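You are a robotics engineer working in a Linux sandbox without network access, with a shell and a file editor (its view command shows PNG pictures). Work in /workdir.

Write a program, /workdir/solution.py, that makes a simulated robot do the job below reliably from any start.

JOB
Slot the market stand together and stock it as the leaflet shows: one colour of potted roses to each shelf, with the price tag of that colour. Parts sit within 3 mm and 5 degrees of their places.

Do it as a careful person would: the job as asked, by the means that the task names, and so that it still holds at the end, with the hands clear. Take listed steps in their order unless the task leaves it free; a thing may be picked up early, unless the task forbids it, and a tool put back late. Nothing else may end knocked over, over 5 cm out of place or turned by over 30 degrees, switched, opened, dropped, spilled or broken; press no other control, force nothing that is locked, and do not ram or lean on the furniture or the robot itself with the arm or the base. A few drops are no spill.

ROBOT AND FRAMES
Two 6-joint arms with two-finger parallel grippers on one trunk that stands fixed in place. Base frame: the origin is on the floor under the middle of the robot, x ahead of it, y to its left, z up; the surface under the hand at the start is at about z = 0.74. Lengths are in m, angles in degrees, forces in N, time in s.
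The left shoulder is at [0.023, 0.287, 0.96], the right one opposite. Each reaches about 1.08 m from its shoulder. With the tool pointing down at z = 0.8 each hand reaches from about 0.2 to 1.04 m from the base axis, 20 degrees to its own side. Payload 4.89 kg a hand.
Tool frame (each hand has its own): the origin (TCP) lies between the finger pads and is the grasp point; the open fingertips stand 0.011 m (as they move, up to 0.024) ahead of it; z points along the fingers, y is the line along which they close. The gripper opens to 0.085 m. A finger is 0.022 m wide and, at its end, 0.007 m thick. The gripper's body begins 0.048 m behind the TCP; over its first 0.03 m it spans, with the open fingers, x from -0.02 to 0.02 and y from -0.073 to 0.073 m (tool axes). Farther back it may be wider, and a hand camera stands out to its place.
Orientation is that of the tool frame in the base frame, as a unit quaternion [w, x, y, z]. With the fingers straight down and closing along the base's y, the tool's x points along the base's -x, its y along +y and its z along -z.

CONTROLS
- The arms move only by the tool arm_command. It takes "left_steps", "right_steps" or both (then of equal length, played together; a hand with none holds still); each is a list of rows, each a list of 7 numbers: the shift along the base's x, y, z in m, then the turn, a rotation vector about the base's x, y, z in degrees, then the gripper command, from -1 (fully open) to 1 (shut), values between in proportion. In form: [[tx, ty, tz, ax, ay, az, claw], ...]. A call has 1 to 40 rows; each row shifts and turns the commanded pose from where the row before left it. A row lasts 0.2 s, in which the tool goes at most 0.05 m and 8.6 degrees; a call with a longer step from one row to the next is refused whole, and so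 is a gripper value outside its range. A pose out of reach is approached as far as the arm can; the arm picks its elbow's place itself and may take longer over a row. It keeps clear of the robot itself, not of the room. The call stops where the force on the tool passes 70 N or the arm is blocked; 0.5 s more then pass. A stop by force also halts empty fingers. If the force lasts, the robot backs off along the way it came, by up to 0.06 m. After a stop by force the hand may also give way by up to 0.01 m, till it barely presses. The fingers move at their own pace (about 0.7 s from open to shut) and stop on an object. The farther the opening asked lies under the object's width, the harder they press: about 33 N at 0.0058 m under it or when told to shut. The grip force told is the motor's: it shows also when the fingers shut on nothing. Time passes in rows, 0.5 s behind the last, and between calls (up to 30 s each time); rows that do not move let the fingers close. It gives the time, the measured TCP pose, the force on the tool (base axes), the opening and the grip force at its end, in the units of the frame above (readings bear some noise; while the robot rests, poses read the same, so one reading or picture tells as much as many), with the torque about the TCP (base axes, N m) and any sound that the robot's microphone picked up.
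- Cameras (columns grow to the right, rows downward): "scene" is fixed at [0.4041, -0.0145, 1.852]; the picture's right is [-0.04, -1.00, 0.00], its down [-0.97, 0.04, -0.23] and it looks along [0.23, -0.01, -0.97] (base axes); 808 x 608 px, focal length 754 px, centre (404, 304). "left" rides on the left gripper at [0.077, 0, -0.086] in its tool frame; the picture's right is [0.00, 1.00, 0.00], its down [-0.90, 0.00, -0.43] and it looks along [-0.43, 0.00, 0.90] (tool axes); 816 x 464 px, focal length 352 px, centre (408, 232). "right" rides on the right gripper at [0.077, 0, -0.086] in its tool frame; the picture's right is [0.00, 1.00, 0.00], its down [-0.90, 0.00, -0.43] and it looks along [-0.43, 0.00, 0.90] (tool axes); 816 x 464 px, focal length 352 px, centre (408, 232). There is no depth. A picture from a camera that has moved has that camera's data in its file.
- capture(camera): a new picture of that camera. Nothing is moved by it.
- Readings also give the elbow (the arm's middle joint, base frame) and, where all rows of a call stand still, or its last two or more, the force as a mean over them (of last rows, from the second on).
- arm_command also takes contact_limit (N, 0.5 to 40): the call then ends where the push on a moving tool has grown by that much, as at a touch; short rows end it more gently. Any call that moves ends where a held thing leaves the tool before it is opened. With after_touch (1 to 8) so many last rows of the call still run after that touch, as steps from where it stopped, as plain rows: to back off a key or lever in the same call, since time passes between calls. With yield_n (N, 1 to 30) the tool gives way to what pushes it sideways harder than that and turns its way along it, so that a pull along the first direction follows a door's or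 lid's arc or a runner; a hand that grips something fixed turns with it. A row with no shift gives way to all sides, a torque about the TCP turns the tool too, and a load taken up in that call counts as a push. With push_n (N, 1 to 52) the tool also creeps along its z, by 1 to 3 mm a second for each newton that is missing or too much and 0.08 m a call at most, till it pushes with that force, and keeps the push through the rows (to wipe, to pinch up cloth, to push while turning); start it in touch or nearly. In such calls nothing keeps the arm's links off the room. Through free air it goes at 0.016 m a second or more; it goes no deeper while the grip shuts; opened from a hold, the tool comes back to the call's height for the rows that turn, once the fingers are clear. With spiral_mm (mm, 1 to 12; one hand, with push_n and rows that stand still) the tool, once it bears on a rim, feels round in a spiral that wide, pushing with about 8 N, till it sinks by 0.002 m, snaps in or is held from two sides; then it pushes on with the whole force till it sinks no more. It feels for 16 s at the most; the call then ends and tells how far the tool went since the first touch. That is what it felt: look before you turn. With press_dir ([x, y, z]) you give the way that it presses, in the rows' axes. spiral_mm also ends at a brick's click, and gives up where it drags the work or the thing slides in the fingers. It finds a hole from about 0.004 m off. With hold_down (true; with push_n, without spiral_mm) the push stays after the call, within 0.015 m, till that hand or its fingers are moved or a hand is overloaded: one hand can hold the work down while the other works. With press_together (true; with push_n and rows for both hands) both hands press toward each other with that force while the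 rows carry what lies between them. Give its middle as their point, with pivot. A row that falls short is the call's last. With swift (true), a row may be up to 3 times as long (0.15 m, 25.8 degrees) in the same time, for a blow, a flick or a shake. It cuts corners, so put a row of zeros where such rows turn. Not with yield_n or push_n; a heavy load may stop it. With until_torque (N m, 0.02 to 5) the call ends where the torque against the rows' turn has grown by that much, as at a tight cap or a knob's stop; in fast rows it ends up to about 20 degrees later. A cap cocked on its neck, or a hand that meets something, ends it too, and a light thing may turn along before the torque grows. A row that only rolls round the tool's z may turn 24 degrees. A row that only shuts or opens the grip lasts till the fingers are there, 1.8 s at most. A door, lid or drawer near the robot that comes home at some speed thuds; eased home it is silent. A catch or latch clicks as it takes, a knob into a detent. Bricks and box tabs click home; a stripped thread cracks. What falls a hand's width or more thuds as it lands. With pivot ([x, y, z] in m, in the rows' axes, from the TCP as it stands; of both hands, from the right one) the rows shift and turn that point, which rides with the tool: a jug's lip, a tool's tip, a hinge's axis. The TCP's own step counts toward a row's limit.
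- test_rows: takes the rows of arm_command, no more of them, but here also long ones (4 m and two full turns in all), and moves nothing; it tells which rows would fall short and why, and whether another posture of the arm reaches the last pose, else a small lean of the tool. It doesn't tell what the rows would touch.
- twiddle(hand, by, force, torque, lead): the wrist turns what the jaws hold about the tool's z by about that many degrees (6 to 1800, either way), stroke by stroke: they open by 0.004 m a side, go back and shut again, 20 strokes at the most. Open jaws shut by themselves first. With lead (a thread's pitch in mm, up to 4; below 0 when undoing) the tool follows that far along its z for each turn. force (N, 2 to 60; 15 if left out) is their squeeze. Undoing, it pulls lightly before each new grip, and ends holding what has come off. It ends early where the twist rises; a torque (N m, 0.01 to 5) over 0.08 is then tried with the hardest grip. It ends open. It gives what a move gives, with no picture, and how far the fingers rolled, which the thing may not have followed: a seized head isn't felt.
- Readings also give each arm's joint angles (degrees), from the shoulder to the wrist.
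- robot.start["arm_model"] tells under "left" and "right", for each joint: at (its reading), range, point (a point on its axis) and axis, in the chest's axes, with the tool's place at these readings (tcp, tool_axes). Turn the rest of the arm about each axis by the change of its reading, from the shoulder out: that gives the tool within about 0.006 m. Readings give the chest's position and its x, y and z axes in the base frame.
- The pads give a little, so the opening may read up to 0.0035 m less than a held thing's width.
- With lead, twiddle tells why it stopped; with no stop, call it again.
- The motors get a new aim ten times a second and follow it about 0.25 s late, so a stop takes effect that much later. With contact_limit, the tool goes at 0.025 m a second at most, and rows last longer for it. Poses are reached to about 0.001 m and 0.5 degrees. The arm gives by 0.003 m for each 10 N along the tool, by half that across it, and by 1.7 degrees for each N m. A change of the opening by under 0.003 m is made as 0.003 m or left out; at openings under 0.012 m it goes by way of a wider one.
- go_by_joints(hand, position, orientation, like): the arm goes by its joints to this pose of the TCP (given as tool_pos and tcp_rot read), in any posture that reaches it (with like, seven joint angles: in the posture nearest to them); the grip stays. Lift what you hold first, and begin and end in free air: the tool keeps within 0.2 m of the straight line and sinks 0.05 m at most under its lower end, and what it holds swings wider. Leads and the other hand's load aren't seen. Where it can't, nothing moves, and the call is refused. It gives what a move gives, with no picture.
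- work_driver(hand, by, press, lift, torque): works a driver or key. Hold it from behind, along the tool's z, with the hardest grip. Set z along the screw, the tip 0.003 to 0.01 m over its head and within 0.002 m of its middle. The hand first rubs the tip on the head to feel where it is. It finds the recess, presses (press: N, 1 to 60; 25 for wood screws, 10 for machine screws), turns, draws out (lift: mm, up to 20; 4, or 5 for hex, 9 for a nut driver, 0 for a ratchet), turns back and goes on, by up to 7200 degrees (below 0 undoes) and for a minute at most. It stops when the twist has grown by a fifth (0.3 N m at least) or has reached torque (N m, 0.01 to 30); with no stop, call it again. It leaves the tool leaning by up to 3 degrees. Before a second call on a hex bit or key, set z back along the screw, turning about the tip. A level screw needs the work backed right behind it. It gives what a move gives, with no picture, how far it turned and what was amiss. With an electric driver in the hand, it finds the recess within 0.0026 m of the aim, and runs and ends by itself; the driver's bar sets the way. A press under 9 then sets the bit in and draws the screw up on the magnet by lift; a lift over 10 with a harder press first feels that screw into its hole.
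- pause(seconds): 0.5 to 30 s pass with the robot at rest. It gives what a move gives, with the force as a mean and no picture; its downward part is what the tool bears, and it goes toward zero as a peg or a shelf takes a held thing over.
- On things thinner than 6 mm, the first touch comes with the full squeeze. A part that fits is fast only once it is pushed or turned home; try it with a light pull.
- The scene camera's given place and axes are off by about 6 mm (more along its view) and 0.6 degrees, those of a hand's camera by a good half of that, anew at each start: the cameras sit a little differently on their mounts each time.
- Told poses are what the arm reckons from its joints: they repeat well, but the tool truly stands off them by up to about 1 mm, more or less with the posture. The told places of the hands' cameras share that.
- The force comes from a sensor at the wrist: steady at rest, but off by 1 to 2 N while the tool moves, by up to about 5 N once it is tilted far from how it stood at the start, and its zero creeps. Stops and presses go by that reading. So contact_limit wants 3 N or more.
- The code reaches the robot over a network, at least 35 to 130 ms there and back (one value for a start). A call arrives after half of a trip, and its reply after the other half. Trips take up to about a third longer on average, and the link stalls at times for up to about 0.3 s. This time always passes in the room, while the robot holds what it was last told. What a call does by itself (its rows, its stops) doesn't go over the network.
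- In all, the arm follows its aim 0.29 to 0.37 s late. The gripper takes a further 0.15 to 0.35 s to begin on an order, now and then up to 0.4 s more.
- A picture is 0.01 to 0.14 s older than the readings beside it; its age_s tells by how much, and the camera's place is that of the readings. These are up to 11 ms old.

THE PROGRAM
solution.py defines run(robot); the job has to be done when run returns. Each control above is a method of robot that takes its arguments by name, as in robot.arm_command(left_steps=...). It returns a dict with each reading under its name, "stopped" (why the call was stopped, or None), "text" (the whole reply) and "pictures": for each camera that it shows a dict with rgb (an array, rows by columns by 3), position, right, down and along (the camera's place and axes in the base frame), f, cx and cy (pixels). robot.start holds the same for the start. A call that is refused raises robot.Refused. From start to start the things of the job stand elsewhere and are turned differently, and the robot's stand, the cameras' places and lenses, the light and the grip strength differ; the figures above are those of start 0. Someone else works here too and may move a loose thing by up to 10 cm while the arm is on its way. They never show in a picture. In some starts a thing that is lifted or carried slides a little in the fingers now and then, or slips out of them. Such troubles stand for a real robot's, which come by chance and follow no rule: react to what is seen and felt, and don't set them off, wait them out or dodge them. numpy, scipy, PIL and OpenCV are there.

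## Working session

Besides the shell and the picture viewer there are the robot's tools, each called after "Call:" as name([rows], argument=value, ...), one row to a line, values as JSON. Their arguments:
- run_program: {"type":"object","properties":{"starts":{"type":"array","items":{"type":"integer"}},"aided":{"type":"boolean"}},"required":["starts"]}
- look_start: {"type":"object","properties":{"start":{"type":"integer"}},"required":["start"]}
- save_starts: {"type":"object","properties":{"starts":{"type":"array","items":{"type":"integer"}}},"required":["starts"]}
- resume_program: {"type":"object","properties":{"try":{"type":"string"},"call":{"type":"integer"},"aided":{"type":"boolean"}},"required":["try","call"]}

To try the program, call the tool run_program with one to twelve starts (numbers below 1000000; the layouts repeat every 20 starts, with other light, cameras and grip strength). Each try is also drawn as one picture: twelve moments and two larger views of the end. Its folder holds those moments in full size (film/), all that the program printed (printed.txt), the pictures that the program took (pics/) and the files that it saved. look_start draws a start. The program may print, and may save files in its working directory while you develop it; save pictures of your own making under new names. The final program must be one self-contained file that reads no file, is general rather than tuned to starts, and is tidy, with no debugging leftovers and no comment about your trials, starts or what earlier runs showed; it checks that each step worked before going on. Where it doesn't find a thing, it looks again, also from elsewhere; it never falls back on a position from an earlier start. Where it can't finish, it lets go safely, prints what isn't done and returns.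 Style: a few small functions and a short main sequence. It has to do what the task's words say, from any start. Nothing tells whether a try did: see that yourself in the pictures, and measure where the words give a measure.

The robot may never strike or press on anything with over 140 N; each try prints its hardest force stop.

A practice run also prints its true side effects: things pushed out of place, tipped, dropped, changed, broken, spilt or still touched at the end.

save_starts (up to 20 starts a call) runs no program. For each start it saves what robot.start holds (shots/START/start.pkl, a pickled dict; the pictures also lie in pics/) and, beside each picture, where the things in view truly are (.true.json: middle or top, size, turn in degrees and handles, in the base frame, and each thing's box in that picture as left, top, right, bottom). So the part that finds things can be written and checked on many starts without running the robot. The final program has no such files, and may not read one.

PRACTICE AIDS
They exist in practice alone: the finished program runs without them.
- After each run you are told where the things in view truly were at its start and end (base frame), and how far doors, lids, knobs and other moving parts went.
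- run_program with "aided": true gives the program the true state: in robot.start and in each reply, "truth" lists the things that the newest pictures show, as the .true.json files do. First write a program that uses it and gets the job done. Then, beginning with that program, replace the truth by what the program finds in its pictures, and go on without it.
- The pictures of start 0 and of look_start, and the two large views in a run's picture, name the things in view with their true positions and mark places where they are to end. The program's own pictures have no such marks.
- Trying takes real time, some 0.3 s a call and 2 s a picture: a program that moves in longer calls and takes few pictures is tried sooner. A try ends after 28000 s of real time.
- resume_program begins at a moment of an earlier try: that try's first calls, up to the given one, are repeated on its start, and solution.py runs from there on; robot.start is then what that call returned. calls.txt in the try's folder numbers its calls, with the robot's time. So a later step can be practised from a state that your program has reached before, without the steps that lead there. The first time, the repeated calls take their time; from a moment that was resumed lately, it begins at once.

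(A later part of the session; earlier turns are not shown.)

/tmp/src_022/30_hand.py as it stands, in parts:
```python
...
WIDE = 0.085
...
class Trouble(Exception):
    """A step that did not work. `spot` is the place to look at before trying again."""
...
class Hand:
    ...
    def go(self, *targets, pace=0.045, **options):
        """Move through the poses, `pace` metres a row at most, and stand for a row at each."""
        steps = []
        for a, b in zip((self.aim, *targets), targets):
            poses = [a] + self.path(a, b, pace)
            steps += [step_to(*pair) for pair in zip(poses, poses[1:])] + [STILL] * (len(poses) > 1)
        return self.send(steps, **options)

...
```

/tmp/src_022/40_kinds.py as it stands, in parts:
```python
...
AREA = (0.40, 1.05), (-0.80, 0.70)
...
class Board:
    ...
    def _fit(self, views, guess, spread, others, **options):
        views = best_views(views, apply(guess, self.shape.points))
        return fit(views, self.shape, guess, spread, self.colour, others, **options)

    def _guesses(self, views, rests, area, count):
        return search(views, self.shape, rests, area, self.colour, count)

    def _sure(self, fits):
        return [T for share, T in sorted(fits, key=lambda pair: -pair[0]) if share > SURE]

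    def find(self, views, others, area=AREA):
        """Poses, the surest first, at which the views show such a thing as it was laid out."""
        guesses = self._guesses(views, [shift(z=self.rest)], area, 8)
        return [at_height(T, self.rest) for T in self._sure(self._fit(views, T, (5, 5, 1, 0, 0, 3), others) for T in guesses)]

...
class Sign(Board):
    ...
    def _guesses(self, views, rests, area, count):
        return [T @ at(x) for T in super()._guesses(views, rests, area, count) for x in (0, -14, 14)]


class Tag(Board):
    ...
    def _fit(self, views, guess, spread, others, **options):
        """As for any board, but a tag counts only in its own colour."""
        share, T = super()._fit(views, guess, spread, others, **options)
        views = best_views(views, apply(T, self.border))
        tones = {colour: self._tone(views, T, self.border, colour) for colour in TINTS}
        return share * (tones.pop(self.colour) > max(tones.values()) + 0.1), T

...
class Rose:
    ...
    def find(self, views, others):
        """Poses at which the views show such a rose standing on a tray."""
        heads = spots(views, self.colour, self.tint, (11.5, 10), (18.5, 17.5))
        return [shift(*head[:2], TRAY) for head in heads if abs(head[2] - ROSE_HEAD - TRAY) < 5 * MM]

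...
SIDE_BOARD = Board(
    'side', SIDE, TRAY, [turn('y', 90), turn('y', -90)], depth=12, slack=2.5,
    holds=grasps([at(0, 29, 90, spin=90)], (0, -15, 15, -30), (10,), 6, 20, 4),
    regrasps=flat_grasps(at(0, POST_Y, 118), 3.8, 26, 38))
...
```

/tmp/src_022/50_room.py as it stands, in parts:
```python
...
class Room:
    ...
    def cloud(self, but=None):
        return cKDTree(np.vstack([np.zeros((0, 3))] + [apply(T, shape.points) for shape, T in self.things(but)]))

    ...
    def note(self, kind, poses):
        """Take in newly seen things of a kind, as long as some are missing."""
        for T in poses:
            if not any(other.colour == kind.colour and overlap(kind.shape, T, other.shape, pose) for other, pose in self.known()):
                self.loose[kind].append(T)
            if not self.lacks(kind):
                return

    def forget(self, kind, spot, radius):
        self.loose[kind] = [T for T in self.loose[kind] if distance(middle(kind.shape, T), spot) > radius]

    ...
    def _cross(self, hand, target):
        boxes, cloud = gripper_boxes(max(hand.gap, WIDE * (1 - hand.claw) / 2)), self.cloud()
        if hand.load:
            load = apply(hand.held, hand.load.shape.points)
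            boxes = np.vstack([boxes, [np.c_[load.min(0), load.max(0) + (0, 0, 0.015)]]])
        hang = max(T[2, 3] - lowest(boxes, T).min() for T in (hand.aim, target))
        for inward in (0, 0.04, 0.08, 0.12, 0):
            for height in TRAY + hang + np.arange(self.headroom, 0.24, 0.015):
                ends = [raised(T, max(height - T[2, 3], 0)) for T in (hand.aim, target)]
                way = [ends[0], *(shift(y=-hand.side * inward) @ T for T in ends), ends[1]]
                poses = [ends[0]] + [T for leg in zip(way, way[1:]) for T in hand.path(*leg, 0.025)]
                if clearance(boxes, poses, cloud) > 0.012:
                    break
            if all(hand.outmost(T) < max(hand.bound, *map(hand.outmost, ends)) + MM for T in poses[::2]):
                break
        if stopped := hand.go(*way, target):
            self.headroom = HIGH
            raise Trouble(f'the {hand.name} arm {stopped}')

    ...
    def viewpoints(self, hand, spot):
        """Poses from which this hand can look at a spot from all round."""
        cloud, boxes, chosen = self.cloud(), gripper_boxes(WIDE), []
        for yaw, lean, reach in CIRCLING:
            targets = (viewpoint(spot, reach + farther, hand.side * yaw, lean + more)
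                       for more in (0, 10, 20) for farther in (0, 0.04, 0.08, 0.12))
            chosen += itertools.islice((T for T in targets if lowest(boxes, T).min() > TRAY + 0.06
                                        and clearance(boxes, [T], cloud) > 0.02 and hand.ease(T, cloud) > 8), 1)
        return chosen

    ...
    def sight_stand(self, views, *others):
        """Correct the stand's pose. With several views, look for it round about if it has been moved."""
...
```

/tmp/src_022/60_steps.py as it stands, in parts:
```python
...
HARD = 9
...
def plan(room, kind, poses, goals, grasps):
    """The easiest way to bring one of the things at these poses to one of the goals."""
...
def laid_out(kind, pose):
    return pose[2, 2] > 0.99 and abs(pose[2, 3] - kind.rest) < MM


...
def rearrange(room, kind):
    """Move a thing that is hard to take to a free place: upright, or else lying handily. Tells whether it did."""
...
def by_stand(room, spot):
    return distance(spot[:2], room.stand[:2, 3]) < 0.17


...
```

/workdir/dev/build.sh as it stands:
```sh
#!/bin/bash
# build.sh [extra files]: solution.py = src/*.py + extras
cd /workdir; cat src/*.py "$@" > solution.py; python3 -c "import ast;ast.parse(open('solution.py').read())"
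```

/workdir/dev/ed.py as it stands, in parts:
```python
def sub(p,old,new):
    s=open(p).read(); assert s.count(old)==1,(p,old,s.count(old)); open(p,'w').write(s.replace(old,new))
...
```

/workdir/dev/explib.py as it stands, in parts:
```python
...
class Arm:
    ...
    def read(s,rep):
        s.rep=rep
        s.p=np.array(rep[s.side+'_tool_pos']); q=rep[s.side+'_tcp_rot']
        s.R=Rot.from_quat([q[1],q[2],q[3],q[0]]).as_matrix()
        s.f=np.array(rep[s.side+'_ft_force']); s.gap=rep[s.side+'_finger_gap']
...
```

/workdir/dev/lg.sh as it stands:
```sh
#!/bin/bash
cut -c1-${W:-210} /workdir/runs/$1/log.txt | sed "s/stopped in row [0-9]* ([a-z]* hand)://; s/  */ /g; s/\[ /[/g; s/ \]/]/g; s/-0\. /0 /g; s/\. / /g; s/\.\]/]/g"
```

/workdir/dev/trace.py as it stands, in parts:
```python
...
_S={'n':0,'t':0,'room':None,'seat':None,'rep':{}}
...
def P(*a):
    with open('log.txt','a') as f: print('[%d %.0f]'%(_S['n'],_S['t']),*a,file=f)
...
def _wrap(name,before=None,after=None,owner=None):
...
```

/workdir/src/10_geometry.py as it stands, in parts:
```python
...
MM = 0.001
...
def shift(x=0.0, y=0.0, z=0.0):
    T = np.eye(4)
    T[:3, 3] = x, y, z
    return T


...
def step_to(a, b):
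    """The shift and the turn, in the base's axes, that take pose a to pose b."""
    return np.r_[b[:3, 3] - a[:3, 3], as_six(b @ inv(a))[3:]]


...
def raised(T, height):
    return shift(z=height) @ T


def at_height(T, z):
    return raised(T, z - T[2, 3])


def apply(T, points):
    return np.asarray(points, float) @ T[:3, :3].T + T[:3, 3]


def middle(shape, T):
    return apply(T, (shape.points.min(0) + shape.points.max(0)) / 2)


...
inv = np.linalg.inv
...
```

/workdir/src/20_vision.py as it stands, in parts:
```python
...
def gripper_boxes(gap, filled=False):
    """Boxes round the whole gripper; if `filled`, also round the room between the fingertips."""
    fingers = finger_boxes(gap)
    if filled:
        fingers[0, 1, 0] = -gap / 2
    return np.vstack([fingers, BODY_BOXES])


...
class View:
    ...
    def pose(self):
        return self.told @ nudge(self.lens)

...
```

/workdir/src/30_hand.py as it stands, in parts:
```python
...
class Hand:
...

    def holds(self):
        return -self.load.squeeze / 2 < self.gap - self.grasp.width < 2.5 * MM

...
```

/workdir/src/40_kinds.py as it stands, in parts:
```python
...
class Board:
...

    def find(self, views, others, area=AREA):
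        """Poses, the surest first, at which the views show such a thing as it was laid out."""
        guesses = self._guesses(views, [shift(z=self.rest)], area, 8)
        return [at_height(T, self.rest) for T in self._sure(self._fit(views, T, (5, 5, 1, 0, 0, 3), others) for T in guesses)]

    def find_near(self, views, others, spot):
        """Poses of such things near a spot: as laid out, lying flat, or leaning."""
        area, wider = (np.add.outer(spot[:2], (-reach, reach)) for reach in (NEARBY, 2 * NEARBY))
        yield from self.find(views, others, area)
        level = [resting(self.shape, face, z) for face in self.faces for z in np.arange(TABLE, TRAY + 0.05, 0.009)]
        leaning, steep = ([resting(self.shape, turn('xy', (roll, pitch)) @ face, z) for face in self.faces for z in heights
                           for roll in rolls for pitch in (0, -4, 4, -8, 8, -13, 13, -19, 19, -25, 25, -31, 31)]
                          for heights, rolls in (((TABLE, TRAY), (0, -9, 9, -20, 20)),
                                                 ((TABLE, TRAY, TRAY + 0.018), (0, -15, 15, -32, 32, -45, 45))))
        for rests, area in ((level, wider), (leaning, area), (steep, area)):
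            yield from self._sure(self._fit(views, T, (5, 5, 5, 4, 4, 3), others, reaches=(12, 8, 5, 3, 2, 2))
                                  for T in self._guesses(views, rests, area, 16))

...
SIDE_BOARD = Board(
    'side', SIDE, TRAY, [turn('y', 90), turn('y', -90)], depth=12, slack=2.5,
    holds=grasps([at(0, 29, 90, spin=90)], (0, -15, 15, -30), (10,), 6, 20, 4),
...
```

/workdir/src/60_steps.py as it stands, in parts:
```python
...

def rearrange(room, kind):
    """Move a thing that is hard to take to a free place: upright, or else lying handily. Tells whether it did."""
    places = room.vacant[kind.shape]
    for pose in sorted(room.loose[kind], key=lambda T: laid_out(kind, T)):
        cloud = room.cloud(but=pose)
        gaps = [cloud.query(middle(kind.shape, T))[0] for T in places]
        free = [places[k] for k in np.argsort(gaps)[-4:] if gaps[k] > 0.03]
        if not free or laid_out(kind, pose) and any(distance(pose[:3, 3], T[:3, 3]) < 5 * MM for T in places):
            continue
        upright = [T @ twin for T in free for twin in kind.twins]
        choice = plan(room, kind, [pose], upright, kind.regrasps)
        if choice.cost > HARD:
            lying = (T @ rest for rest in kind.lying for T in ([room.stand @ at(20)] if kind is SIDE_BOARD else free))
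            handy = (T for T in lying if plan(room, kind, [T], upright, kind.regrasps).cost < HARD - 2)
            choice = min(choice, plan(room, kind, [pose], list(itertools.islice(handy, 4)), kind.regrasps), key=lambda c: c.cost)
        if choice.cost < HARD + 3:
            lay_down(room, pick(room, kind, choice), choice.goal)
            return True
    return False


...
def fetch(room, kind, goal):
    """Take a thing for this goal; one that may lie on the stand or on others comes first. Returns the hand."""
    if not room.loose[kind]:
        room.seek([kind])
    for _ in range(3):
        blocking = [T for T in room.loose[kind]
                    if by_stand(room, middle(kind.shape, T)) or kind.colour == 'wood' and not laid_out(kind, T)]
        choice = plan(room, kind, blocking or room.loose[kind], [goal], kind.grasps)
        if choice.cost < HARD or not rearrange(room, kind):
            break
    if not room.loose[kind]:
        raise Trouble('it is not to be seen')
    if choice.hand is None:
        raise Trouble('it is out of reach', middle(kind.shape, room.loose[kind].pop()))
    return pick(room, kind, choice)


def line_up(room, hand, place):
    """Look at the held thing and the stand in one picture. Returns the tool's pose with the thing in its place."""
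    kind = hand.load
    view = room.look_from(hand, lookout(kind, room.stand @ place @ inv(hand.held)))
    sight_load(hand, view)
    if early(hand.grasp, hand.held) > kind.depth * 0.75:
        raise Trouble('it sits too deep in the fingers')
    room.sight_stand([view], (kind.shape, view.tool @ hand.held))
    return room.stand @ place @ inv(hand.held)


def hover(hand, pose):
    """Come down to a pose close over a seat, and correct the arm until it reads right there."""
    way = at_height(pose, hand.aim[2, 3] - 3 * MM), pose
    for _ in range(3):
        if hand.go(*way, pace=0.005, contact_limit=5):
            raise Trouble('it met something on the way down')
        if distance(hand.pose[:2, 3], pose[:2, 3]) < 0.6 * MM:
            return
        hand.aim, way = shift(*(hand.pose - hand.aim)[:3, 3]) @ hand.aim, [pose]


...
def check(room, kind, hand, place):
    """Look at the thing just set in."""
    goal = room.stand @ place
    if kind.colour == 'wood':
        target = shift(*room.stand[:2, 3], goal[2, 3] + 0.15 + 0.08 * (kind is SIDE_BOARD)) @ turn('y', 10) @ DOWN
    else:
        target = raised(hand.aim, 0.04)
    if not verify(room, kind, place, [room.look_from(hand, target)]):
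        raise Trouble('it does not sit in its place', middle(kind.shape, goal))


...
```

```bash
cd /workdir; cat dev/ed.py; cat > /tmp/e1.py <<'E'
exec(open('/workdir/dev/ed.py').read())
sub(H,'''    def holds(self):
''','''    def boxes(self, gap):
        """Boxes round the gripper at this opening, and round its load with room to slide."""
        if not self.load:
            return gripper_boxes(gap)
        load = apply(self.held, self.load.shape.points)
        return np.vstack([gripper_boxes(self.gap), [np.c_[load.min(0), load.max(0) + (0, 0, 0.015)]]])

    def holds(self):
''')
sub(R,'''        boxes, cloud = gripper_boxes(max(hand.gap, WIDE * (1 - hand.claw) / 2)), self.cloud()
        if hand.load:
            load = apply(hand.held, hand.load.shape.points)
            boxes = np.vstack([boxes, [np.c_[load.min(0), load.max(0) + (0, 0, 0.015)]]])
''','''        boxes, cloud = hand.boxes(max(hand.gap, WIDE * (1 - hand.claw) / 2)), self.cloud()
''')
sub(R,"self.cloud(), gripper_boxes(WIDE), []","self.cloud(), hand.boxes(WIDE), []")
sub(K,'''    def find(self, views, others, area=AREA):
        """Poses, the surest first, at which the views show such a thing as it was laid out."""
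        guesses = self._guesses(views, [shift(z=self.rest)], area, 8)
        return [at_height(T, self.rest) for T in self._sure(self._fit(views, T, (5, 5, 1, 0, 0, 3), others) for T in guesses)]
''','''    def find(self, views, others, area=AREA, lean=0):
        """Poses, the surest first, at which the views show such a thing as it was laid out, or leaning by some degrees."""
        fits = (self._fit(views, T, (5, 5, 1, lean, lean, 3), others) for T in self._guesses(views, [shift(z=self.rest)], area, 8))
        return [at_height(T, self.rest) for T in self._sure(fits)]
''')
sub(K,"        yield from self.find(views, others, area)\n","        yield from self.find(views, others, area, lean=3)\n")
sub(S,'''def hover(hand, pose):''','''def gauge(room, hand, place):
    """Touch the foot beside its slots with the held side: seen edge on, it may have slid down unnoticed."""
    beside = raised(room.stand @ shift(*0.9 * place[:3, 3]) @ inv(hand.held), hand.load.depth)
    hand.go(at_height(beside, hand.aim[2, 3]))
    hand.go(raised(beside, -5 * MM), pace=0.004, contact_limit=4)
    slid = hand.pose[2, 3] - beside[2, 3]
    if abs(slid) > 2 * MM:
        hand.held = inv(hand.pose) @ raised(hand.pose @ hand.held, -slid)
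    hand.go(raised(hand.aim, 9 * MM))


def hover(hand, pose):''')
sub(S,'''    room.sight_stand([view], (kind.shape, view.tool @ hand.held))
    return''','''    room.sight_stand([view], (kind.shape, view.tool @ hand.held))
    if kind is SIDE_BOARD:
        gauge(room, hand, place)
    return''')
sub(S,'''        raise Trouble('it does not sit in its place', middle(kind.shape, goal))''','''        room.note(kind, [raised(goal, kind.depth / 2)])  # for the hands to keep clear of, till it is looked at again
        raise Trouble('it does not sit in its place', middle(kind.shape, goal))''')
sub(K,"depth=12, slack=2.5,","depth=12, slack=6,")
E
python3 /tmp/e1.py; cat dev/t40.py; cat dev/feet.py dev/drops.py
```

```text
def sub(p,old,new):
    s=open(p).read(); assert s.count(old)==1,(p,old,s.count(old)); open(p,'w').write(s.replace(old,new))
G,V,H,K,R,S=['/workdir/src/'+n for n in ('10_geometry.py','20_vision.py','30_hand.py','40_kinds.py','50_room.py','60_steps.py')]
"""t40.py RUN n colour|side|shelf|sign [spot mm]: find_near on the scan that ends at call n, then the plan"""
exec(open('/workdir/dev/vt.py').read())
import re
def scan(run,n):
    for l in open(f'/workdir/runs/{run}/log.txt',errors='ignore'):
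        m=re.match(r'\[(\d+) \d+\] rescan (\d+) \[([^\]]*)\]',l)
        if m and int(m[1])>=n:
            n=int(m[1]); cs=[c for c in caps(run) if c['n']<=n and c['cam']!='scene'][-int(m[2]):]
            return [cap(run,c['n']) for c in cs],np.array(m[3].split(),float)/1e3
def dry(room,kind,goal):
    global pick,lay_down
    out=[]
    def pick(room,kind,ch):
        room.forget(kind,middle(kind.shape,ch.pose),MM); ch.hand.load=kind
        out.append('%s %.1f grasp %s tool %s'%(ch.hand.name,ch.cost,mm6(ch.grasp.pose@DOWN).round(),mm6(ch.pose@ch.twin@ch.grasp.pose@DOWN).round())); return ch.hand
    def lay_down(room,hand,goal): room.loose[hand.load].append(goal); hand.load=None; out.append('-> %s'%mm6(goal).round())
    Room.seek=lambda *a:None
    t=time.time()
    try: fetch(room,kind,goal)
    except Trouble as e: out.append(str(e))
    print('\n'.join('     '+o for o in out),'%.0fs'%(time.time()-t))
if __name__=='__main__':
  ims=[]
  for arg in sys.argv[1:]:
    run,n,name=arg.split(':'); run=run.replace('_','_start'); kind={k.name:k for k in KINDS}[name.replace('-',' ')]
    views,spot=scan(run,int(n)); room=mkroom(run,int(n))
    held=[T for T in room.loose[kind]]
    l=[x for x in open(f'/workdir/runs/{run}/log.txt',errors='ignore') if ' plan ' in x and int(x[1:].split()[0])<=int(n) and ' at [' in x][-1]
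    p=np.array(re.search(r' at \[([^\]]*)\]',l)[1].split(),float)[:3]/1e3
    for T in held:
        if distance(T[:3,3],p)<=.01 and laid_out(kind,T) and kind.colour=='wood': vacate(room,kind,T)
    room.loose[kind]=[T for T in held if distance(T[:3,3],p)>.01]
    t=time.time(); k0=len(room.loose[kind]); room.rescan(views,spot,[kind]); found=room.loose[kind][k0:] if kind.shape is not ROSE else [T for T in room.loose[kind] if not laid_out(kind,T)]
    print(arg,[mm6(T).round() for T in found],'%.0fs'%(time.time()-t))
    ims+=[cv2.resize(label(draw(v,[(kind.shape,T) for T in found],1,mask=False),arg)[30:400,150:700],None,fx=1,fy=1) for v in views[:3]]
    if found:
        if kind.shape is ROSE: room.loose[kind]=found
        place=[T for k,T in room.undone() if k is kind][0]; dry(room,kind,room.stand@place)
  show(ims,3)
_FEET={0: [0.692, -0.016], 1: [0.746, 0.061], 2: [0.693, 0.082], 3: [0.759, -0.069], 4: [0.644, -0.039], 5: [0.702, -0.032], 6: [0.672, -0.022], 7: [0.649, -0.011], 8: [0.706, 0.061], 9: [0.733, -0.066], 10: [0.691, 0.082], 11: [0.767, -0.121], 12: [0.792, -0.042], 13: [0.715, -0.125], 14: [0.722, -0.038], 15: [0.691, -0.029], 16: [0.719, -0.082], 17: [0.651, -0.012], 18: [0.765, -0.125], 19: [0.628, 0.03]}

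# ======== dev: forced drops by layout
N=None
_PLAN={12:{7:[(0.1,.1)],10:[(0.5,.1)]},2:{15:[(0.0,.1)],6:[(0.0,.1)]},19:{1:[(0.5,N)]},
       0:{0:[(0.35,N)],15:[(0.5,N)]},3:{2:[(0.3,N)],11:[(0.6,N)]},6:{4:[(0.2,N)],7:[(0.25,N)]},7:{1:[(0.7,N)],8:[(0.6,N)]},
       8:{15:[(0.8,N)]},9:{0:[(0.15,N)],7:[(0.8,N)]},10:{2:[(0.6,N)],12:[(0.9,N)]},13:{3:[(0.2,N)],11:[(0.15,N)]},
       16:{1:[(0.25,N)],11:[(0.4,N)]}}
_run2=run
def run(robot):
    f=[t for t in robot.start['truth'] if t['name']=='stand foot'][0]['centre'][:2]
    k=min(_FEET,key=lambda k:distance(_FEET[k],f)); _DROP.update(_PLAN.get(k,{})); P('layout',k,_DROP)
    if k in (8,12,7): SHELF_BOARD.grasps=[g._replace(cost=g.cost+5*(g.width>.04)) for g in SHELF_BOARD.grasps]
    _run2(robot)
_holds=Hand.holds
def _h(h):
    if h.load is SHELF_BOARD and h.grasp.width<.04 and not _holds(h): P('HOLE GAP',h.gap)
    return _holds(h)
Hand.holds=_h
```

```bash
cd /workdir; grep -a "rescan\|TROUBLE\|FORCED\|LAYD" runs/022_start19/log.txt runs/022_start70/log.txt | cut -c1-110 | head -30; (timeout 550 python3 dev/t40.py 022_76:173:side 2>&1 | tail -8)
```

```text
runs/022_start19/log.txt:[44 98] rescan 4 [ 447. -396.  778.] 1s {'purple rose': [[702, -368, 758, 0], [436, -
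runs/022_start19/log.txt:[54 119] rescan 5 [ 561. -313.  778.] 2s {'purple rose': [[702, -368, 758, 0], [436, 
runs/022_start19/log.txt:[73 164] FORCED DROP at [ 609. -237.  960. -178.]
runs/022_start19/log.txt:[74 166] TROUBLE in send it slipped out of the fingers [ 580. -238.  934.]
runs/022_start19/log.txt:[84 182] rescan 5 [ 580. -238.  934.] 12s {'purple rose': [[702, -368, 758, 0], [436,
runs/022_start19/log.txt:[84 182] TROUBLE in fetch it is out of reach [ 785. -326.  770.]
runs/022_start19/log.txt:[94 216] rescan 5 [ 785. -326.  770.] 13s {'purple rose': [[436, -393, 758, 0], [451,
runs/022_start19/log.txt:[94 216] TROUBLE in fetch it is out of reach [ 785. -326.  770.]
runs/022_start19/log.txt:[104 252] rescan 5 [ 785. -326.  770.] 12s {'purple rose': [[436, -393, 758, 0], [451
runs/022_start19/log.txt:[104 252] TROUBLE in fetch it is out of reach [ 785. -326.  770.]
runs/022_start19/log.txt:[114 287] rescan 5 [ 785. -326.  770.] 13s {'purple rose': [[436, -393, 758, 0], [451
runs/022_start19/log.txt:[114 287] TROUBLE in fetch it is out of reach [ 785. -326.  770.]
runs/022_start19/log.txt:[124 322] rescan 5 [ 785. -326.  770.] 13s {'purple rose': [[436, -393, 758, 0], [451
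runs/022_start70/log.txt:[78 178] FORCED DROP at [645. 248. 977. 120.]
runs/022_start70/log.txt:[79 180] TROUBLE in send it slipped out of the fingers [645. 248. 967.]
runs/022_start70/log.txt:[89 197] rescan 5 [645. 248. 967.] 11s {'purple rose': [[640, -126, 758, 0], [561, -1
runs/022_start70/log.txt:[93 228] LAYDOWN [678. 483. 770.  -4.] tilt 0
runs/022_start70/log.txt:[103 259] LAYDOWN [673. 409. 770.  -4.] tilt 0
runs/022_start70/log.txt:[110 273] TROUBLE in fetch it is out of reach [673. 409. 773.]
runs/022_start70/log.txt:[121 300] rescan 5 [673. 409. 773.] 3s {'purple rose': [[640, -126, 758, 0], [561, -1
runs/022_start70/log.txt:[121 300] TROUBLE in fetch it is out of reach [673. 409. 773.]
runs/022_start70/log.txt:[131 332] rescan 5 [673. 409. 773.] 2s {'purple rose': [[640, -126, 758, 0], [561, -1
runs/022_start70/log.txt:[131 332] TROUBLE in fetch it is out of reach [673. 409. 773.]
runs/022_start70/log.txt:[141 360] rescan 5 [673. 409. 773.] 2s {'purple rose': [[640, -126, 758, 0], [561, -1
runs/022_start70/log.txt:[141 360] TROUBLE in fetch it is out of reach [673. 409. 773.]
runs/022_start70/log.txt:[151 388] rescan 5 [673. 409. 773.] 2s {'purple rose': [[640, -126, 758, 0], [561, -1
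022_76:173:side [array([ 696., -510.,  758.,    3.,    4.,  -86.])] 2s
     right 0.1 grasp [  0.  29. 104.   0.  -0.  90.] tool [ 723. -463.  862.    0.   -0.    4.] 0s
```

View /workdir/dev/v.png

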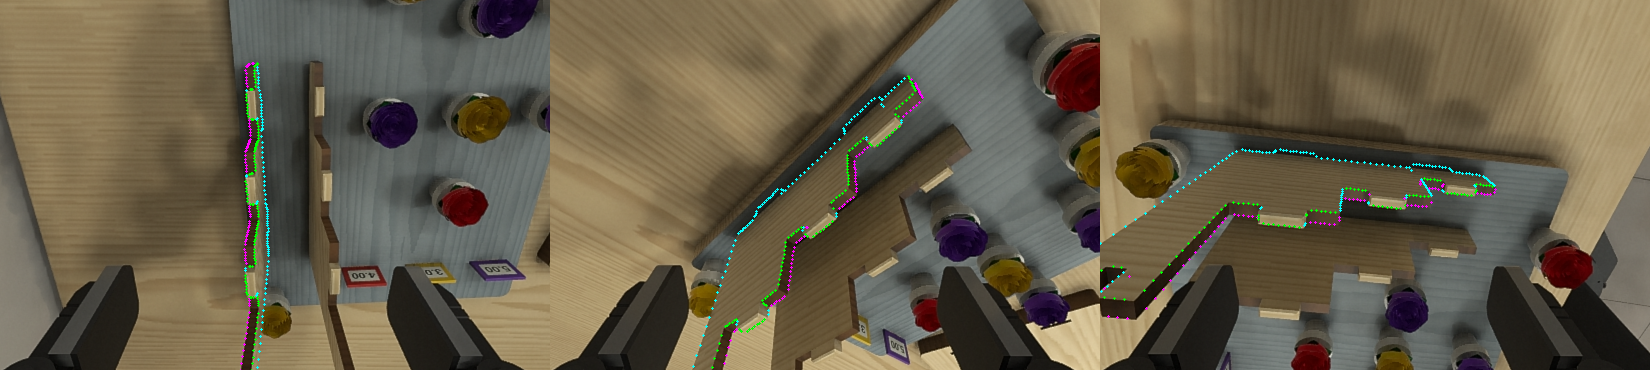

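```bash
cd /workdir; cat dev/t42.py; W=260 dev/lg.sh 022_start70 | awk -F'[][ ]' '$2>=68 && $2<=111' | grep -av capture | cut -c1-200 | head -50
```

```text
"""why is a grasp hard: t42.py run:n:kind"""
exec(open('/workdir/dev/t40.py').read().replace("__name__=='__main__'","0"))
import re
run,n,name=sys.argv[1].split(':'); run=run.replace('_','_start'); kind={k.name:k for k in KINDS}[name.replace('-',' ')]
views,spot=scan(run,int(n)); room=mkroom(run,int(n)); room.loose[kind]=[]; room.rescan(views,spot,[kind])
T=[T for T in room.loose[kind] if not laid_out(kind,T)][0]; cloud=room.cloud(but=T); print(mm6(T))
ground = TRAY if apply(T, kind.shape.points)[:, 2].min() > TRAY - 4 * MM else TABLE
for hand in room.hands:
  for tw in kind.twins[:2]:
    for g in [*kind.grasps,*getattr(kind,'regrasps',[])]:
        P=T@tw@g.pose
        if P[2,2]<.05 and abs(P[2,1])<.45 and hand.ease(P)>0:
            b=gripper_boxes(g.opening); sw=[raised(P, h) for h in (0, 0.01, 0.025, 0.05, 0.09)] + [P @ at(z=-20), P @ at(z=-45)]+[raised(P@at(z=-60),h) for h in (0,.04,.1)]
            print(hand.name[0],mm6(P@DOWN).round(),'ease %.0f/%.0f'%(hand.ease(P),hand.ease(P,cloud)),'boxes',[int(clearance(b[[k]],sw,cloud)*1e3) for k in range(len(b))],'ground %.1f'%(1e3*min(lowest(b,P)-np.where(b[:,2,1]>0,ground,TRAY))),'strain %.1f'%strain(hand,P,P@at(z=-60),gripper_boxes(g.opening,True),cloud,ground))
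[68 154] r 8 CL4 e [0.3 -0.1 0.5 0 -0.1 -0.1] F [1.2 -0.7 0] gap 5.9 TOUCH
[68 154] inserted side calls 3 [0.3 -0.1 0.5 0 -0.1 -0.1] early 0.0
[69 156] r 1 [724 -26.9 863.1] F [0.6 -0.5 -0.4] gap 20.0 
[72 160] stand 1 q0.87 [-0.39 -0.05 -0.02]
[72 160] over_seat side [0.2 -0.2 1.1 -0.3 0.2 0] miss 1.6
[72 160] ===== shelf [0 -62 26]
[72 160] plan 0.5 left at [678 483 770 -4] grasp [0 0 13 0 0 0] tool [678 483 783 0 0 -4]
[75 168] confirm shelf q0.84 [-0.3 -0.1 0 0 0 0]
[76 172] l 15 CL5 [678 482.4 783.2] F [0.1 0.4 0.4] gap 58.3 
[77 174] l 1 [678.1 482.4 783.4] F [0 0.1 0.4] gap 44.9 
[78 178] FORCED DROP at [645 248 977 120]
[79 180] TROUBLE in send it slipped out of the fingers [645 248 967]
[79 180] RECOVER [645 248 967]
[89 197] rescan 5 [645 248 967] 11s {'purple rose': [[640, -126, 758, 0], [561, -131, 758, 0], [602, -182, 758, 0]], 'red rose': [[719, -172, 758, 0], [568, -338, 758, 0], [592, -263, 758, 0]], 'yello
[89 197] plan inf
[89 197] plan inf
[89 197] plan 0.0 left at [678 483 770 -4] grasp [0 0 17 0 0 0] tool [678 483 787 0 0 -4]
[89 197] plan 1.8 left at [678 483 770 176] grasp [0 0 17 0 0 0] tool [678 483 787 0 0 176]
[89 197] plan 0.3 left at [678 483 770 41] grasp [0 0 17 0 0 0] tool [678 483 787 0 0 41]
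[89 197] plan 0.8 left at [678 483 770 131] grasp [0 0 17 0 0 0] tool [678 483 787 0 0 131]
[89 197] plan 25.8 left at [642 240 754 177] grasp [0 0 22 0 0 180] tool [641 227 771 36 -1 -3]
[89 197] plan 0.0 left at [674 410 770 -4] grasp [0 0 17 0 0 0] tool [674 410 787 0 0 -4]
[91 222] confirm shelf q0.79 [-0.3 -0.2 0 0 0 0]
[92 227] l 15 CL5 [674 409.5 786.6] F [-0.2 0.2 0.6] gap 52.4 
[93 228] l 1 [674.1 409.5 786.8] F [-0.4 0.2 0.6] gap 44.9 
[93 228] LAYDOWN [678 483 770 -4] tilt 0
[95 231] in_hand shelf [-0.2 -0.1 -0.2 0 0.2 0.2]
[96 234] l 8 CL5 e [-0.3 -0.1 12.3 0.1 0.2 0] F [-0.7 -0.1 0] gap 44.9 
[97 236] l 7 CL4 e [0.2 0.1 0 0.1 0.2 0] F [-1 0.3 2.8] gap 44.9 
[97 236] inserted shelf calls 2 [0.2 0.1 0 0.1 0.2 0] early 0.0
[98 238] l 1 [678.8 482.6 785.7] F [-0.9 0.1 0.4] gap 52.4 
[99 240] plan inf
[99 240] plan inf
[99 240] plan 0.0 left at [673 409 770 -4] grasp [0 0 17 0 0 0] tool [673 409 787 0 0 -4]
[99 240] plan 2.5 left at [673 409 770 176] grasp [0 0 17 0 0 0] tool [673 409 787 0 0 176]
[99 240] plan 0.3 left at [673 409 770 41] grasp [0 0 17 0 0 0] tool [673 409 787 0 0 41]
[99 240] plan 0.8 left at [673 409 770 131] grasp [0 0 17 0 0 0] tool [673 409 787 0 0 131]
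[99 240] plan 25.8 left at [642 240 754 177] grasp [0 0 22 0 0 180] tool [641 227 771 36 -1 -3]
[99 240] plan 0.0 left at [669 338 770 -4] grasp [0 0 17 0 0 0] tool [669 338 787 0 0 -4]
[101 253] confirm shelf q0.83 [0.5 -1.2 0 0 0 -0.1]
[102 257] l 15 CL5 [669.1 336.2 786.8] F [-0.5 0.2 0.5] gap 51.9 
[103 259] l 1 [669.1 336.2 786.9] F [-0.6 0.2 0.6] gap 44.9 
[103 259] LAYDOWN [673 409 770 -4] tilt 0
[105 262] in_hand shelf [0.1 -0.2 5.1 0.9 0.4 0]
[106 265] l 7 CL5 e [0.5 0.1 12 0 0.3 0] F [-1 0.1 0.3] gap 45.1 
[107 267] l 7 CL4 e [0.3 -0.4 1.9 0 0.2 0] F [-0.3 0.2 0.9] gap 45.1 TOUCH
[108 270] l 6 e [0.4 -0.5 1.6 0.1 0.3 0.2] F [-1.3 -0.4 4.5] gap 45.1 
[108 270] inserted shelf calls 3 [0.4 -0.5 1.6 0.1 0.3 0.2] early 0.0
[109 272] l 1 [673.8 408.9 793.6] F [-0.4 -0.1 0.5] gap 52.4 
[110 273] plan inf
```

```bash
cd /workdir; python3 dev/t42.py 022_70:88:shelf | cut -c1-170 | sort -t' ' -k1,1 | awk 'NR==1 || NR%3==0' | head -24; python3 dev/t42.py 022_19:93:side | cut -c1-170 | head; python3 dev/t40.py 022_70:88:shelf 022_19:93:side | cut -c1-150
```

```text
[642.08 239.5  753.84  -1.3  -54.77 168.41]
l [636. 226. 772.  29.  28. -90.] ease 41/41 boxes [3, -6, -2, -12, 5, 5, 3, 0, -15, 10, 13, 70] ground 8.0 strain 42.1
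l [689. 224. 772.  27. -29.  84.] ease 40/-1 boxes [7, -6, -9, -12, 5, -6, 4, -12, -15, -12, -7, 47] ground 7.9 strain inf
l [689. 225. 770.  29.  28. -90.] ease 40/-1 boxes [5, -6, 4, -12, 5, -6, -9, -12, -15, -15, -9, 44] ground 5.5 strain inf
r [636. 228. 770.  27. -29.  84.] ease 46/46 boxes [5, 5, 3, -1, 3, -6, -5, -11, -15, 7, 11, 70] ground 5.6 strain 41.4
r [689. 224. 772.  29.  28. -90.] ease 45/-1 boxes [5, -6, 4, -12, 7, -6, -9, -12, -15, -12, -7, 47] ground 7.9 strain inf
[ 721.58 -279.49  769.9    15.21   91.62  -42.54]
r [ 863. -287.  766.    7.   22.  142.] ease 32/32 boxes [90, 88, 83, 76, 100, 100, 100, 100, 74, 93, 91, 100] ground -3.9 strain 19.7
r [ 864. -287.  768.  -24.   33.  143.] ease 34/34 boxes [97, 94, 81, 70, 100, 100, 100, 100, 66, 86, 85, 100] ground -4.1 strain 20.7
r [ 858. -283.  767.  -49.   40.  139.] ease 27/27 boxes [94, 92, 82, 70, 100, 100, 100, 99, 63, 67, 63, 76] ground -5.3 strain 19.1
r [ 863. -287.  766.  -17.    6.  -36.] ease 32/32 boxes [100, 100, 100, 100, 90, 88, 83, 76, 74, 93, 81, 100] ground -3.9 strain 19.7
r [ 864. -287.  768.  -25.  -18.  -32.] ease 45/45 boxes [100, 100, 100, 100, 97, 94, 81, 70, 66, 86, 61, 100] ground -4.1 strain 20.7
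r [ 858. -283.  767.  -30.  -37.  -28.] ease 33/33 boxes [100, 100, 100, 99, 94, 92, 82, 70, 63, 67, 35, 76] ground -11.4 strain 30.9
022_70:88:shelf [array([642., 240., 754.,  -1., -55., 168.])] 7s
     left 0.0 grasp [ 0.  0. 17.  0. -0.  0.] tool [674. 410. 787.  -0.  -0.  -4.]
     -> [678. 483. 770.   0.   0.  -4.]
     it is out of reach 8s
022_19:93:side [] 0s
```

View /workdir/dev/v.png

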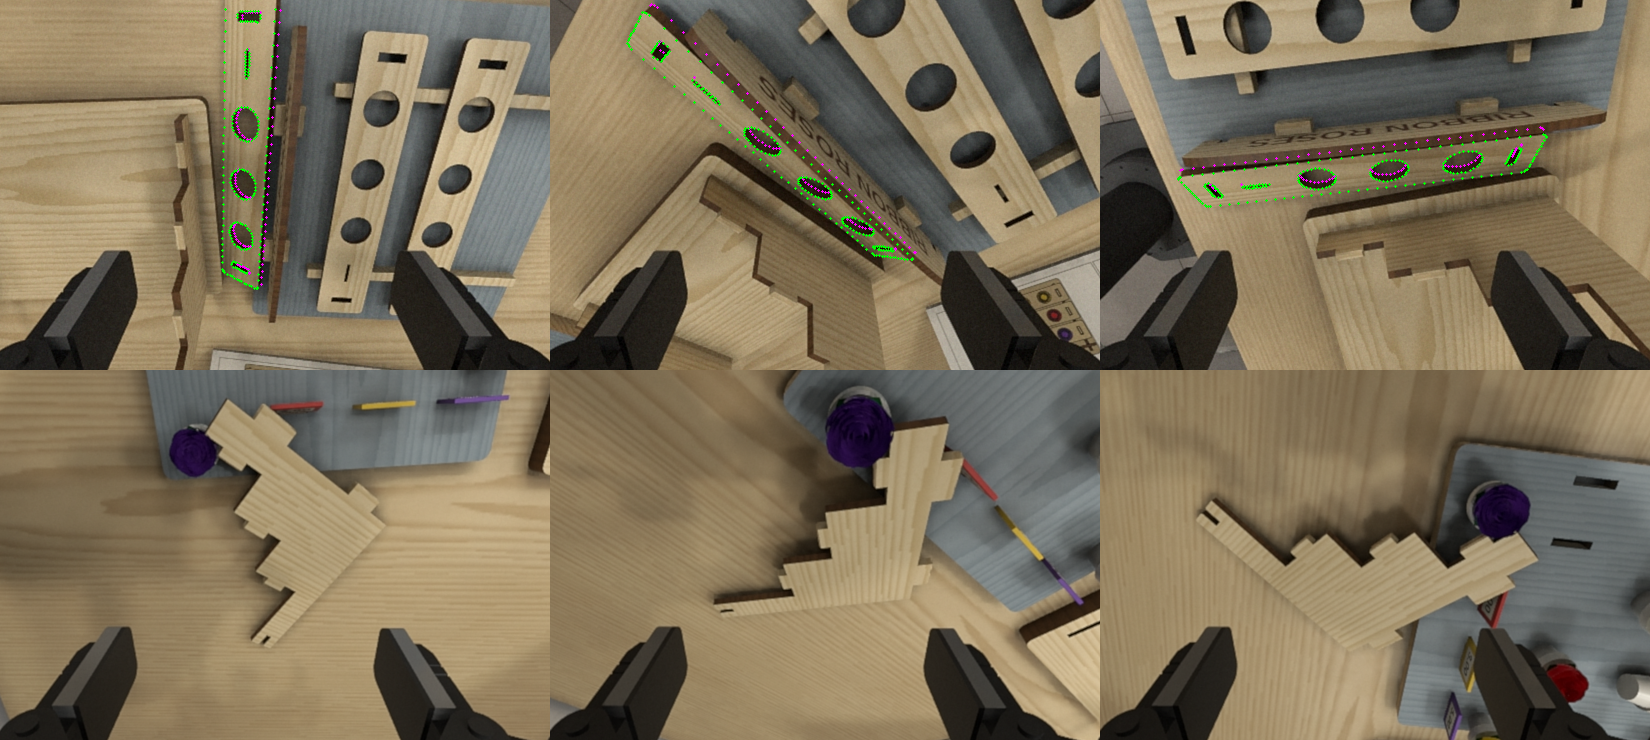

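```bash
cd /workdir; cat > /tmp/e2.py <<'E'
exec(open('/workdir/dev/ed.py').read())
sub(S,'''def rearrange(room, kind):
    """Move a thing that is hard to take to a free place: upright, or else lying handily. Tells whether it did."""
    places = room.vacant[kind.shape]
    for pose in sorted(room.loose[kind], key=lambda T: laid_out(kind, T)):''','''def rearrange(room, kind, poses, worth):
    """Move a thing that is hard to take to a free place: upright, or else lying handily. Tells whether it did."""
    places = room.vacant[kind.shape]
    for pose in sorted(poses, key=lambda T: laid_out(kind, T)):''')
sub(S,"        if choice.cost < HARD + 3:\n","        if choice.cost < worth:\n")
sub(S,'''    for _ in range(3):
        blocking = [T for T in room.loose[kind]
                    if by_stand(room, middle(kind.shape, T)) or kind.colour == 'wood' and not laid_out(kind, T)]
        choice = plan(room, kind, blocking or room.loose[kind], [goal], kind.grasps)
        if choice.cost < HARD or not rearrange(room, kind):
            break
    if not room.loose[kind]:
        raise Trouble('it is not to be seen')
    if choice.hand is None:
        raise Trouble('it is out of reach', middle(kind.shape, room.loose[kind].pop()))
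''','''    if not room.loose[kind]:
        raise Trouble('it is not to be seen')
    for moves_left in reversed(range(4)):
        poses = [T for T in room.loose[kind] if by_stand(room, middle(kind.shape, T))
                 or kind.colour == 'wood' and not laid_out(kind, T)] or room.loose[kind]
        choice = plan(room, kind, poses, [goal], kind.grasps)
        if choice.cost < HARD or not moves_left or not rearrange(room, kind, poses, max(HARD + 3, choice.cost - 3)):
            break
    if choice.hand is None:
        room.forget(kind, spot := middle(kind.shape, poses[-1]), MM)
        raise Trouble('it is out of reach', spot)
''')
E
python3 /tmp/e2.py; cat dev/t14.py; python3 dev/t40.py 022_70:88:shelf 022_19:83:side | cut -c1-150
```

```text
"""offline plan feasibility over layouts"""
exec(open('/workdir/dev/vt.py').read())
def layout(s):
    room=Room(FakeRobot(s)); th=truth(s)
    P=lambda t,z:shift(*t['centre'][:2],z)@turn('z',t['yaw'])
    get=lambda n:[t for t in th if t['name']==n]
    foot=P(get('stand foot')[0],TRAY); toward=room.right.chain.points[0]-foot[:3,3]
    room.stand=foot@turn('z',180*(foot[:3,1]@toward>0))
    sides=sorted([P(t,TRAY) for t in get('stepped side')],key=lambda T:-T[1,3])
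    if len(sides)==1: sides.append(sides[0]@at(45))
    room.loose[SIDE_BOARD]=sides
    sh=sorted([P(t,TRAY+.012) for t in get('stand shelf')],key=lambda T:T[1,3])
    while len(sh)<3: sh.append(sh[-1]@at(0,72.5))
    room.loose[SHELF_BOARD]=sh
    room.loose[SIGN_BOARD]=[at_height(sh[0]@at(0,-68.5),TRAY)]
    tags=sorted([P(t,TRAY) for t in get('price tag')],key=lambda T:T[1,3])
    while len(tags)<3: tags.append(tags[-1]@at(62*np.sign(tags[-1][1,0])))
    for c,T in zip(('red','yellow','purple'),tags): room.loose[TAGS[c]]=[T]
    roses=[]
    for t in get('potted rose'):
        if t['tilt']>45: T=shift(*t['centre'][:2],0)@turn('z',t['yaw'])@resting(ROSE,turn('x',90),TABLE)
        else: T=shift(*t['centre'][:2],t['foot_top_z'][0])
        roses.append(T)
    while len(roses)<9: roses.append(roses[0]@at(0,0,0)) if False else None; break
    rng=np.random.default_rng(s); rng.shuffle(roses)
    for i,T in enumerate(roses): room.loose[ROSES[COLOURS[i%3]]].append(T)
    sc=mkview(f'/workdir/shots/{s}/pics/000_scene.png',None); room.right.bound=max(table_end(sc,-1),.575,-sides[1][1,3]+.22)+.005; room.left.bound=max(table_end(sc,1),sh[2][1,3]+.21)+.005
    return room
if __name__=='__main__':
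  def pick(room,kind,ch):
    room.forget(kind,middle(kind.shape,ch.pose),MM)
    if laid_out(kind,ch.pose): vacate(room,kind,ch.pose)
    ch.hand.load=kind; out.append('%s%s%.0f'%(kind.name[0]+kind.name.split()[-1][0],ch.hand.name[0].upper(),ch.cost)+('*' if ch.pose[2,2]<.9 else '')); return ch.hand
  def lay_down(room,hand,goal): room.loose[hand.load].append(goal); out.append('->'+('up' if goal[2,2]>.9 else 'ly'))
  Room.seek=lambda *a:None
  for s in map(int,sys.argv[1:]):
    room=layout(s); out=[]; tm=0
    for kind,place in FRAME+STOCK:
        t=time.time()
        try: fetch(room,kind,room.stand@place)
        except Trouble as e: out.append(kind.name+':'+str(e)[-5:])
        tm=max(tm,time.time()-t)
        room.built.append((kind,place))
    print(s,'yaw %.0f'%heading(room.stand),' '.join(out),'maxT %.1f'%tm,flush=True)
022_70:88:shelf [array([642., 240., 754.,  -1., -55., 168.])] 7s
     left 25.8 grasp [  0.   0.  22.   0.  -0. 180.] tool [641. 227. 771.  36.  -1.  -3.]
     -> [678. 483. 770.   0.   0. 176.]
     left 0.5 grasp [ 0.  0. 13.  0. -0.  0.] tool [674. 410. 783.  -0.  -0.  -4.] 6s
022_19:83:side [array([ 721., -279.,  770.,   15.,   91.,  -43.])] 10s
     right 22.5 grasp [ -20.   76.  118. -127.    0.  127.] tool [ 863. -287.  766.    7.   22.  142.]
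     -> [571.  66. 761.  35.  85. -35.]
     left 4.6 grasp [-22.  76. 117.   0. -65.   0.] tool [708.  36. 783.  10.  24. -44.]
     -> [ 581. -396.  758.    0.    0.  -86.]
     right 0.0 grasp [  0.  29. 104.   0.  -0.  90.] tool [ 610. -394.  862.    0.   -0.    4.] 4s
```

```bash
cd /workdir; cat > /tmp/e3.py <<'E'
exec(open('/workdir/dev/ed.py').read())
sub(S,'''    for moves_left in reversed(range(4)):
        poses''','''    for moves_left in reversed(range(6)):
        poses''')
sub(S,'''        if choice.cost < HARD or not moves_left or not rearrange(room, kind, poses, max(HARD + 3, choice.cost - 3)):
''','''        if choice.cost < HARD or not moves_left or not (
                rearrange(room, kind, room.loose[kind], HARD + 3) or rearrange(room, kind, poses, choice.cost - 3)):
''')
E
python3 /tmp/e3.py; (python3 dev/t14.py 2 5 13 &  python3 dev/t14.py 18 11 4; wait) | cut -c1-220; cat >> dev/trace.py <<'E'
_wrap('gauge',lambda room,h,p:_S.update(held=h.held),lambda r,room,h,p:P('  gauge',(step_to(_S['held'],h.held)*_K).round(1)))
_wrap('explore',after=lambda r,room:P('MEM',__import__('resource').getrusage(0).ru_maxrss//1024),owner=Room)
E
dev/build.sh dev/trace.py; rm -rf /tmp/src_023; cp -r src /tmp/src_023
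```

```text
2 yaw -11 ssR0 ssR1 ssL0 ssL0 ssL0 ssL0 prR0 ptR4 prR1 prR2 rrR0 rtR3 rrR1 rrR3* yrR0 ytR3 yrR1 yellow rose: seen maxT 1.3
5 yaw -91 ssR0 ssR0 ssL0 ssL0 ssL0 ssL0 prR0 ptR1 ->up ptR3 prR1 prR1 rrR0 rtR3 rrR1 rrR1 yrR0 ytR3 yrR1 yellow rose: seen maxT 1.3
13 yaw -90 ssR0 ssR0 ssL1 ssL1 ssL1 ssL1 prR0 ptR1 ->up ptR3 prR1 prR7* ->up prR1 rrR0 rtR3 rrR1 rrR1 yrR0 ytR3 yrR1 yellow rose: seen maxT 5.3
18 yaw -90 ssR0 ssR0 ssL0 ssL1 ssL2 ssL2 prR0 ptR1 ->up ptR3 prR1 prR1 rrR0 rtR3 rrR1 rrR5* ->ly rrR5* yrR0 ytR3 yrR1 yellow rose: seen maxT 32.0
11 yaw -92 ssR0 ssR0 ssL1 ssL1 ssL3 ssL3 prR0 ptR8 prR1 prR8* ->up prR1 rrR0 rtR3 rrR1 rrR1 yrR0 ytR3 yrR1 yellow rose: seen maxT 8.1
4 yaw 5 ssR1 ssR1 ssL0 ssL0 ssL0 ssL0 prR0 ptR3 prR1 prR8* ->up prR1 rrR0 rtR3 rrR1 rrR1 yrR0 ytR3 yrR1 yellow rose: seen maxT 5.3
```

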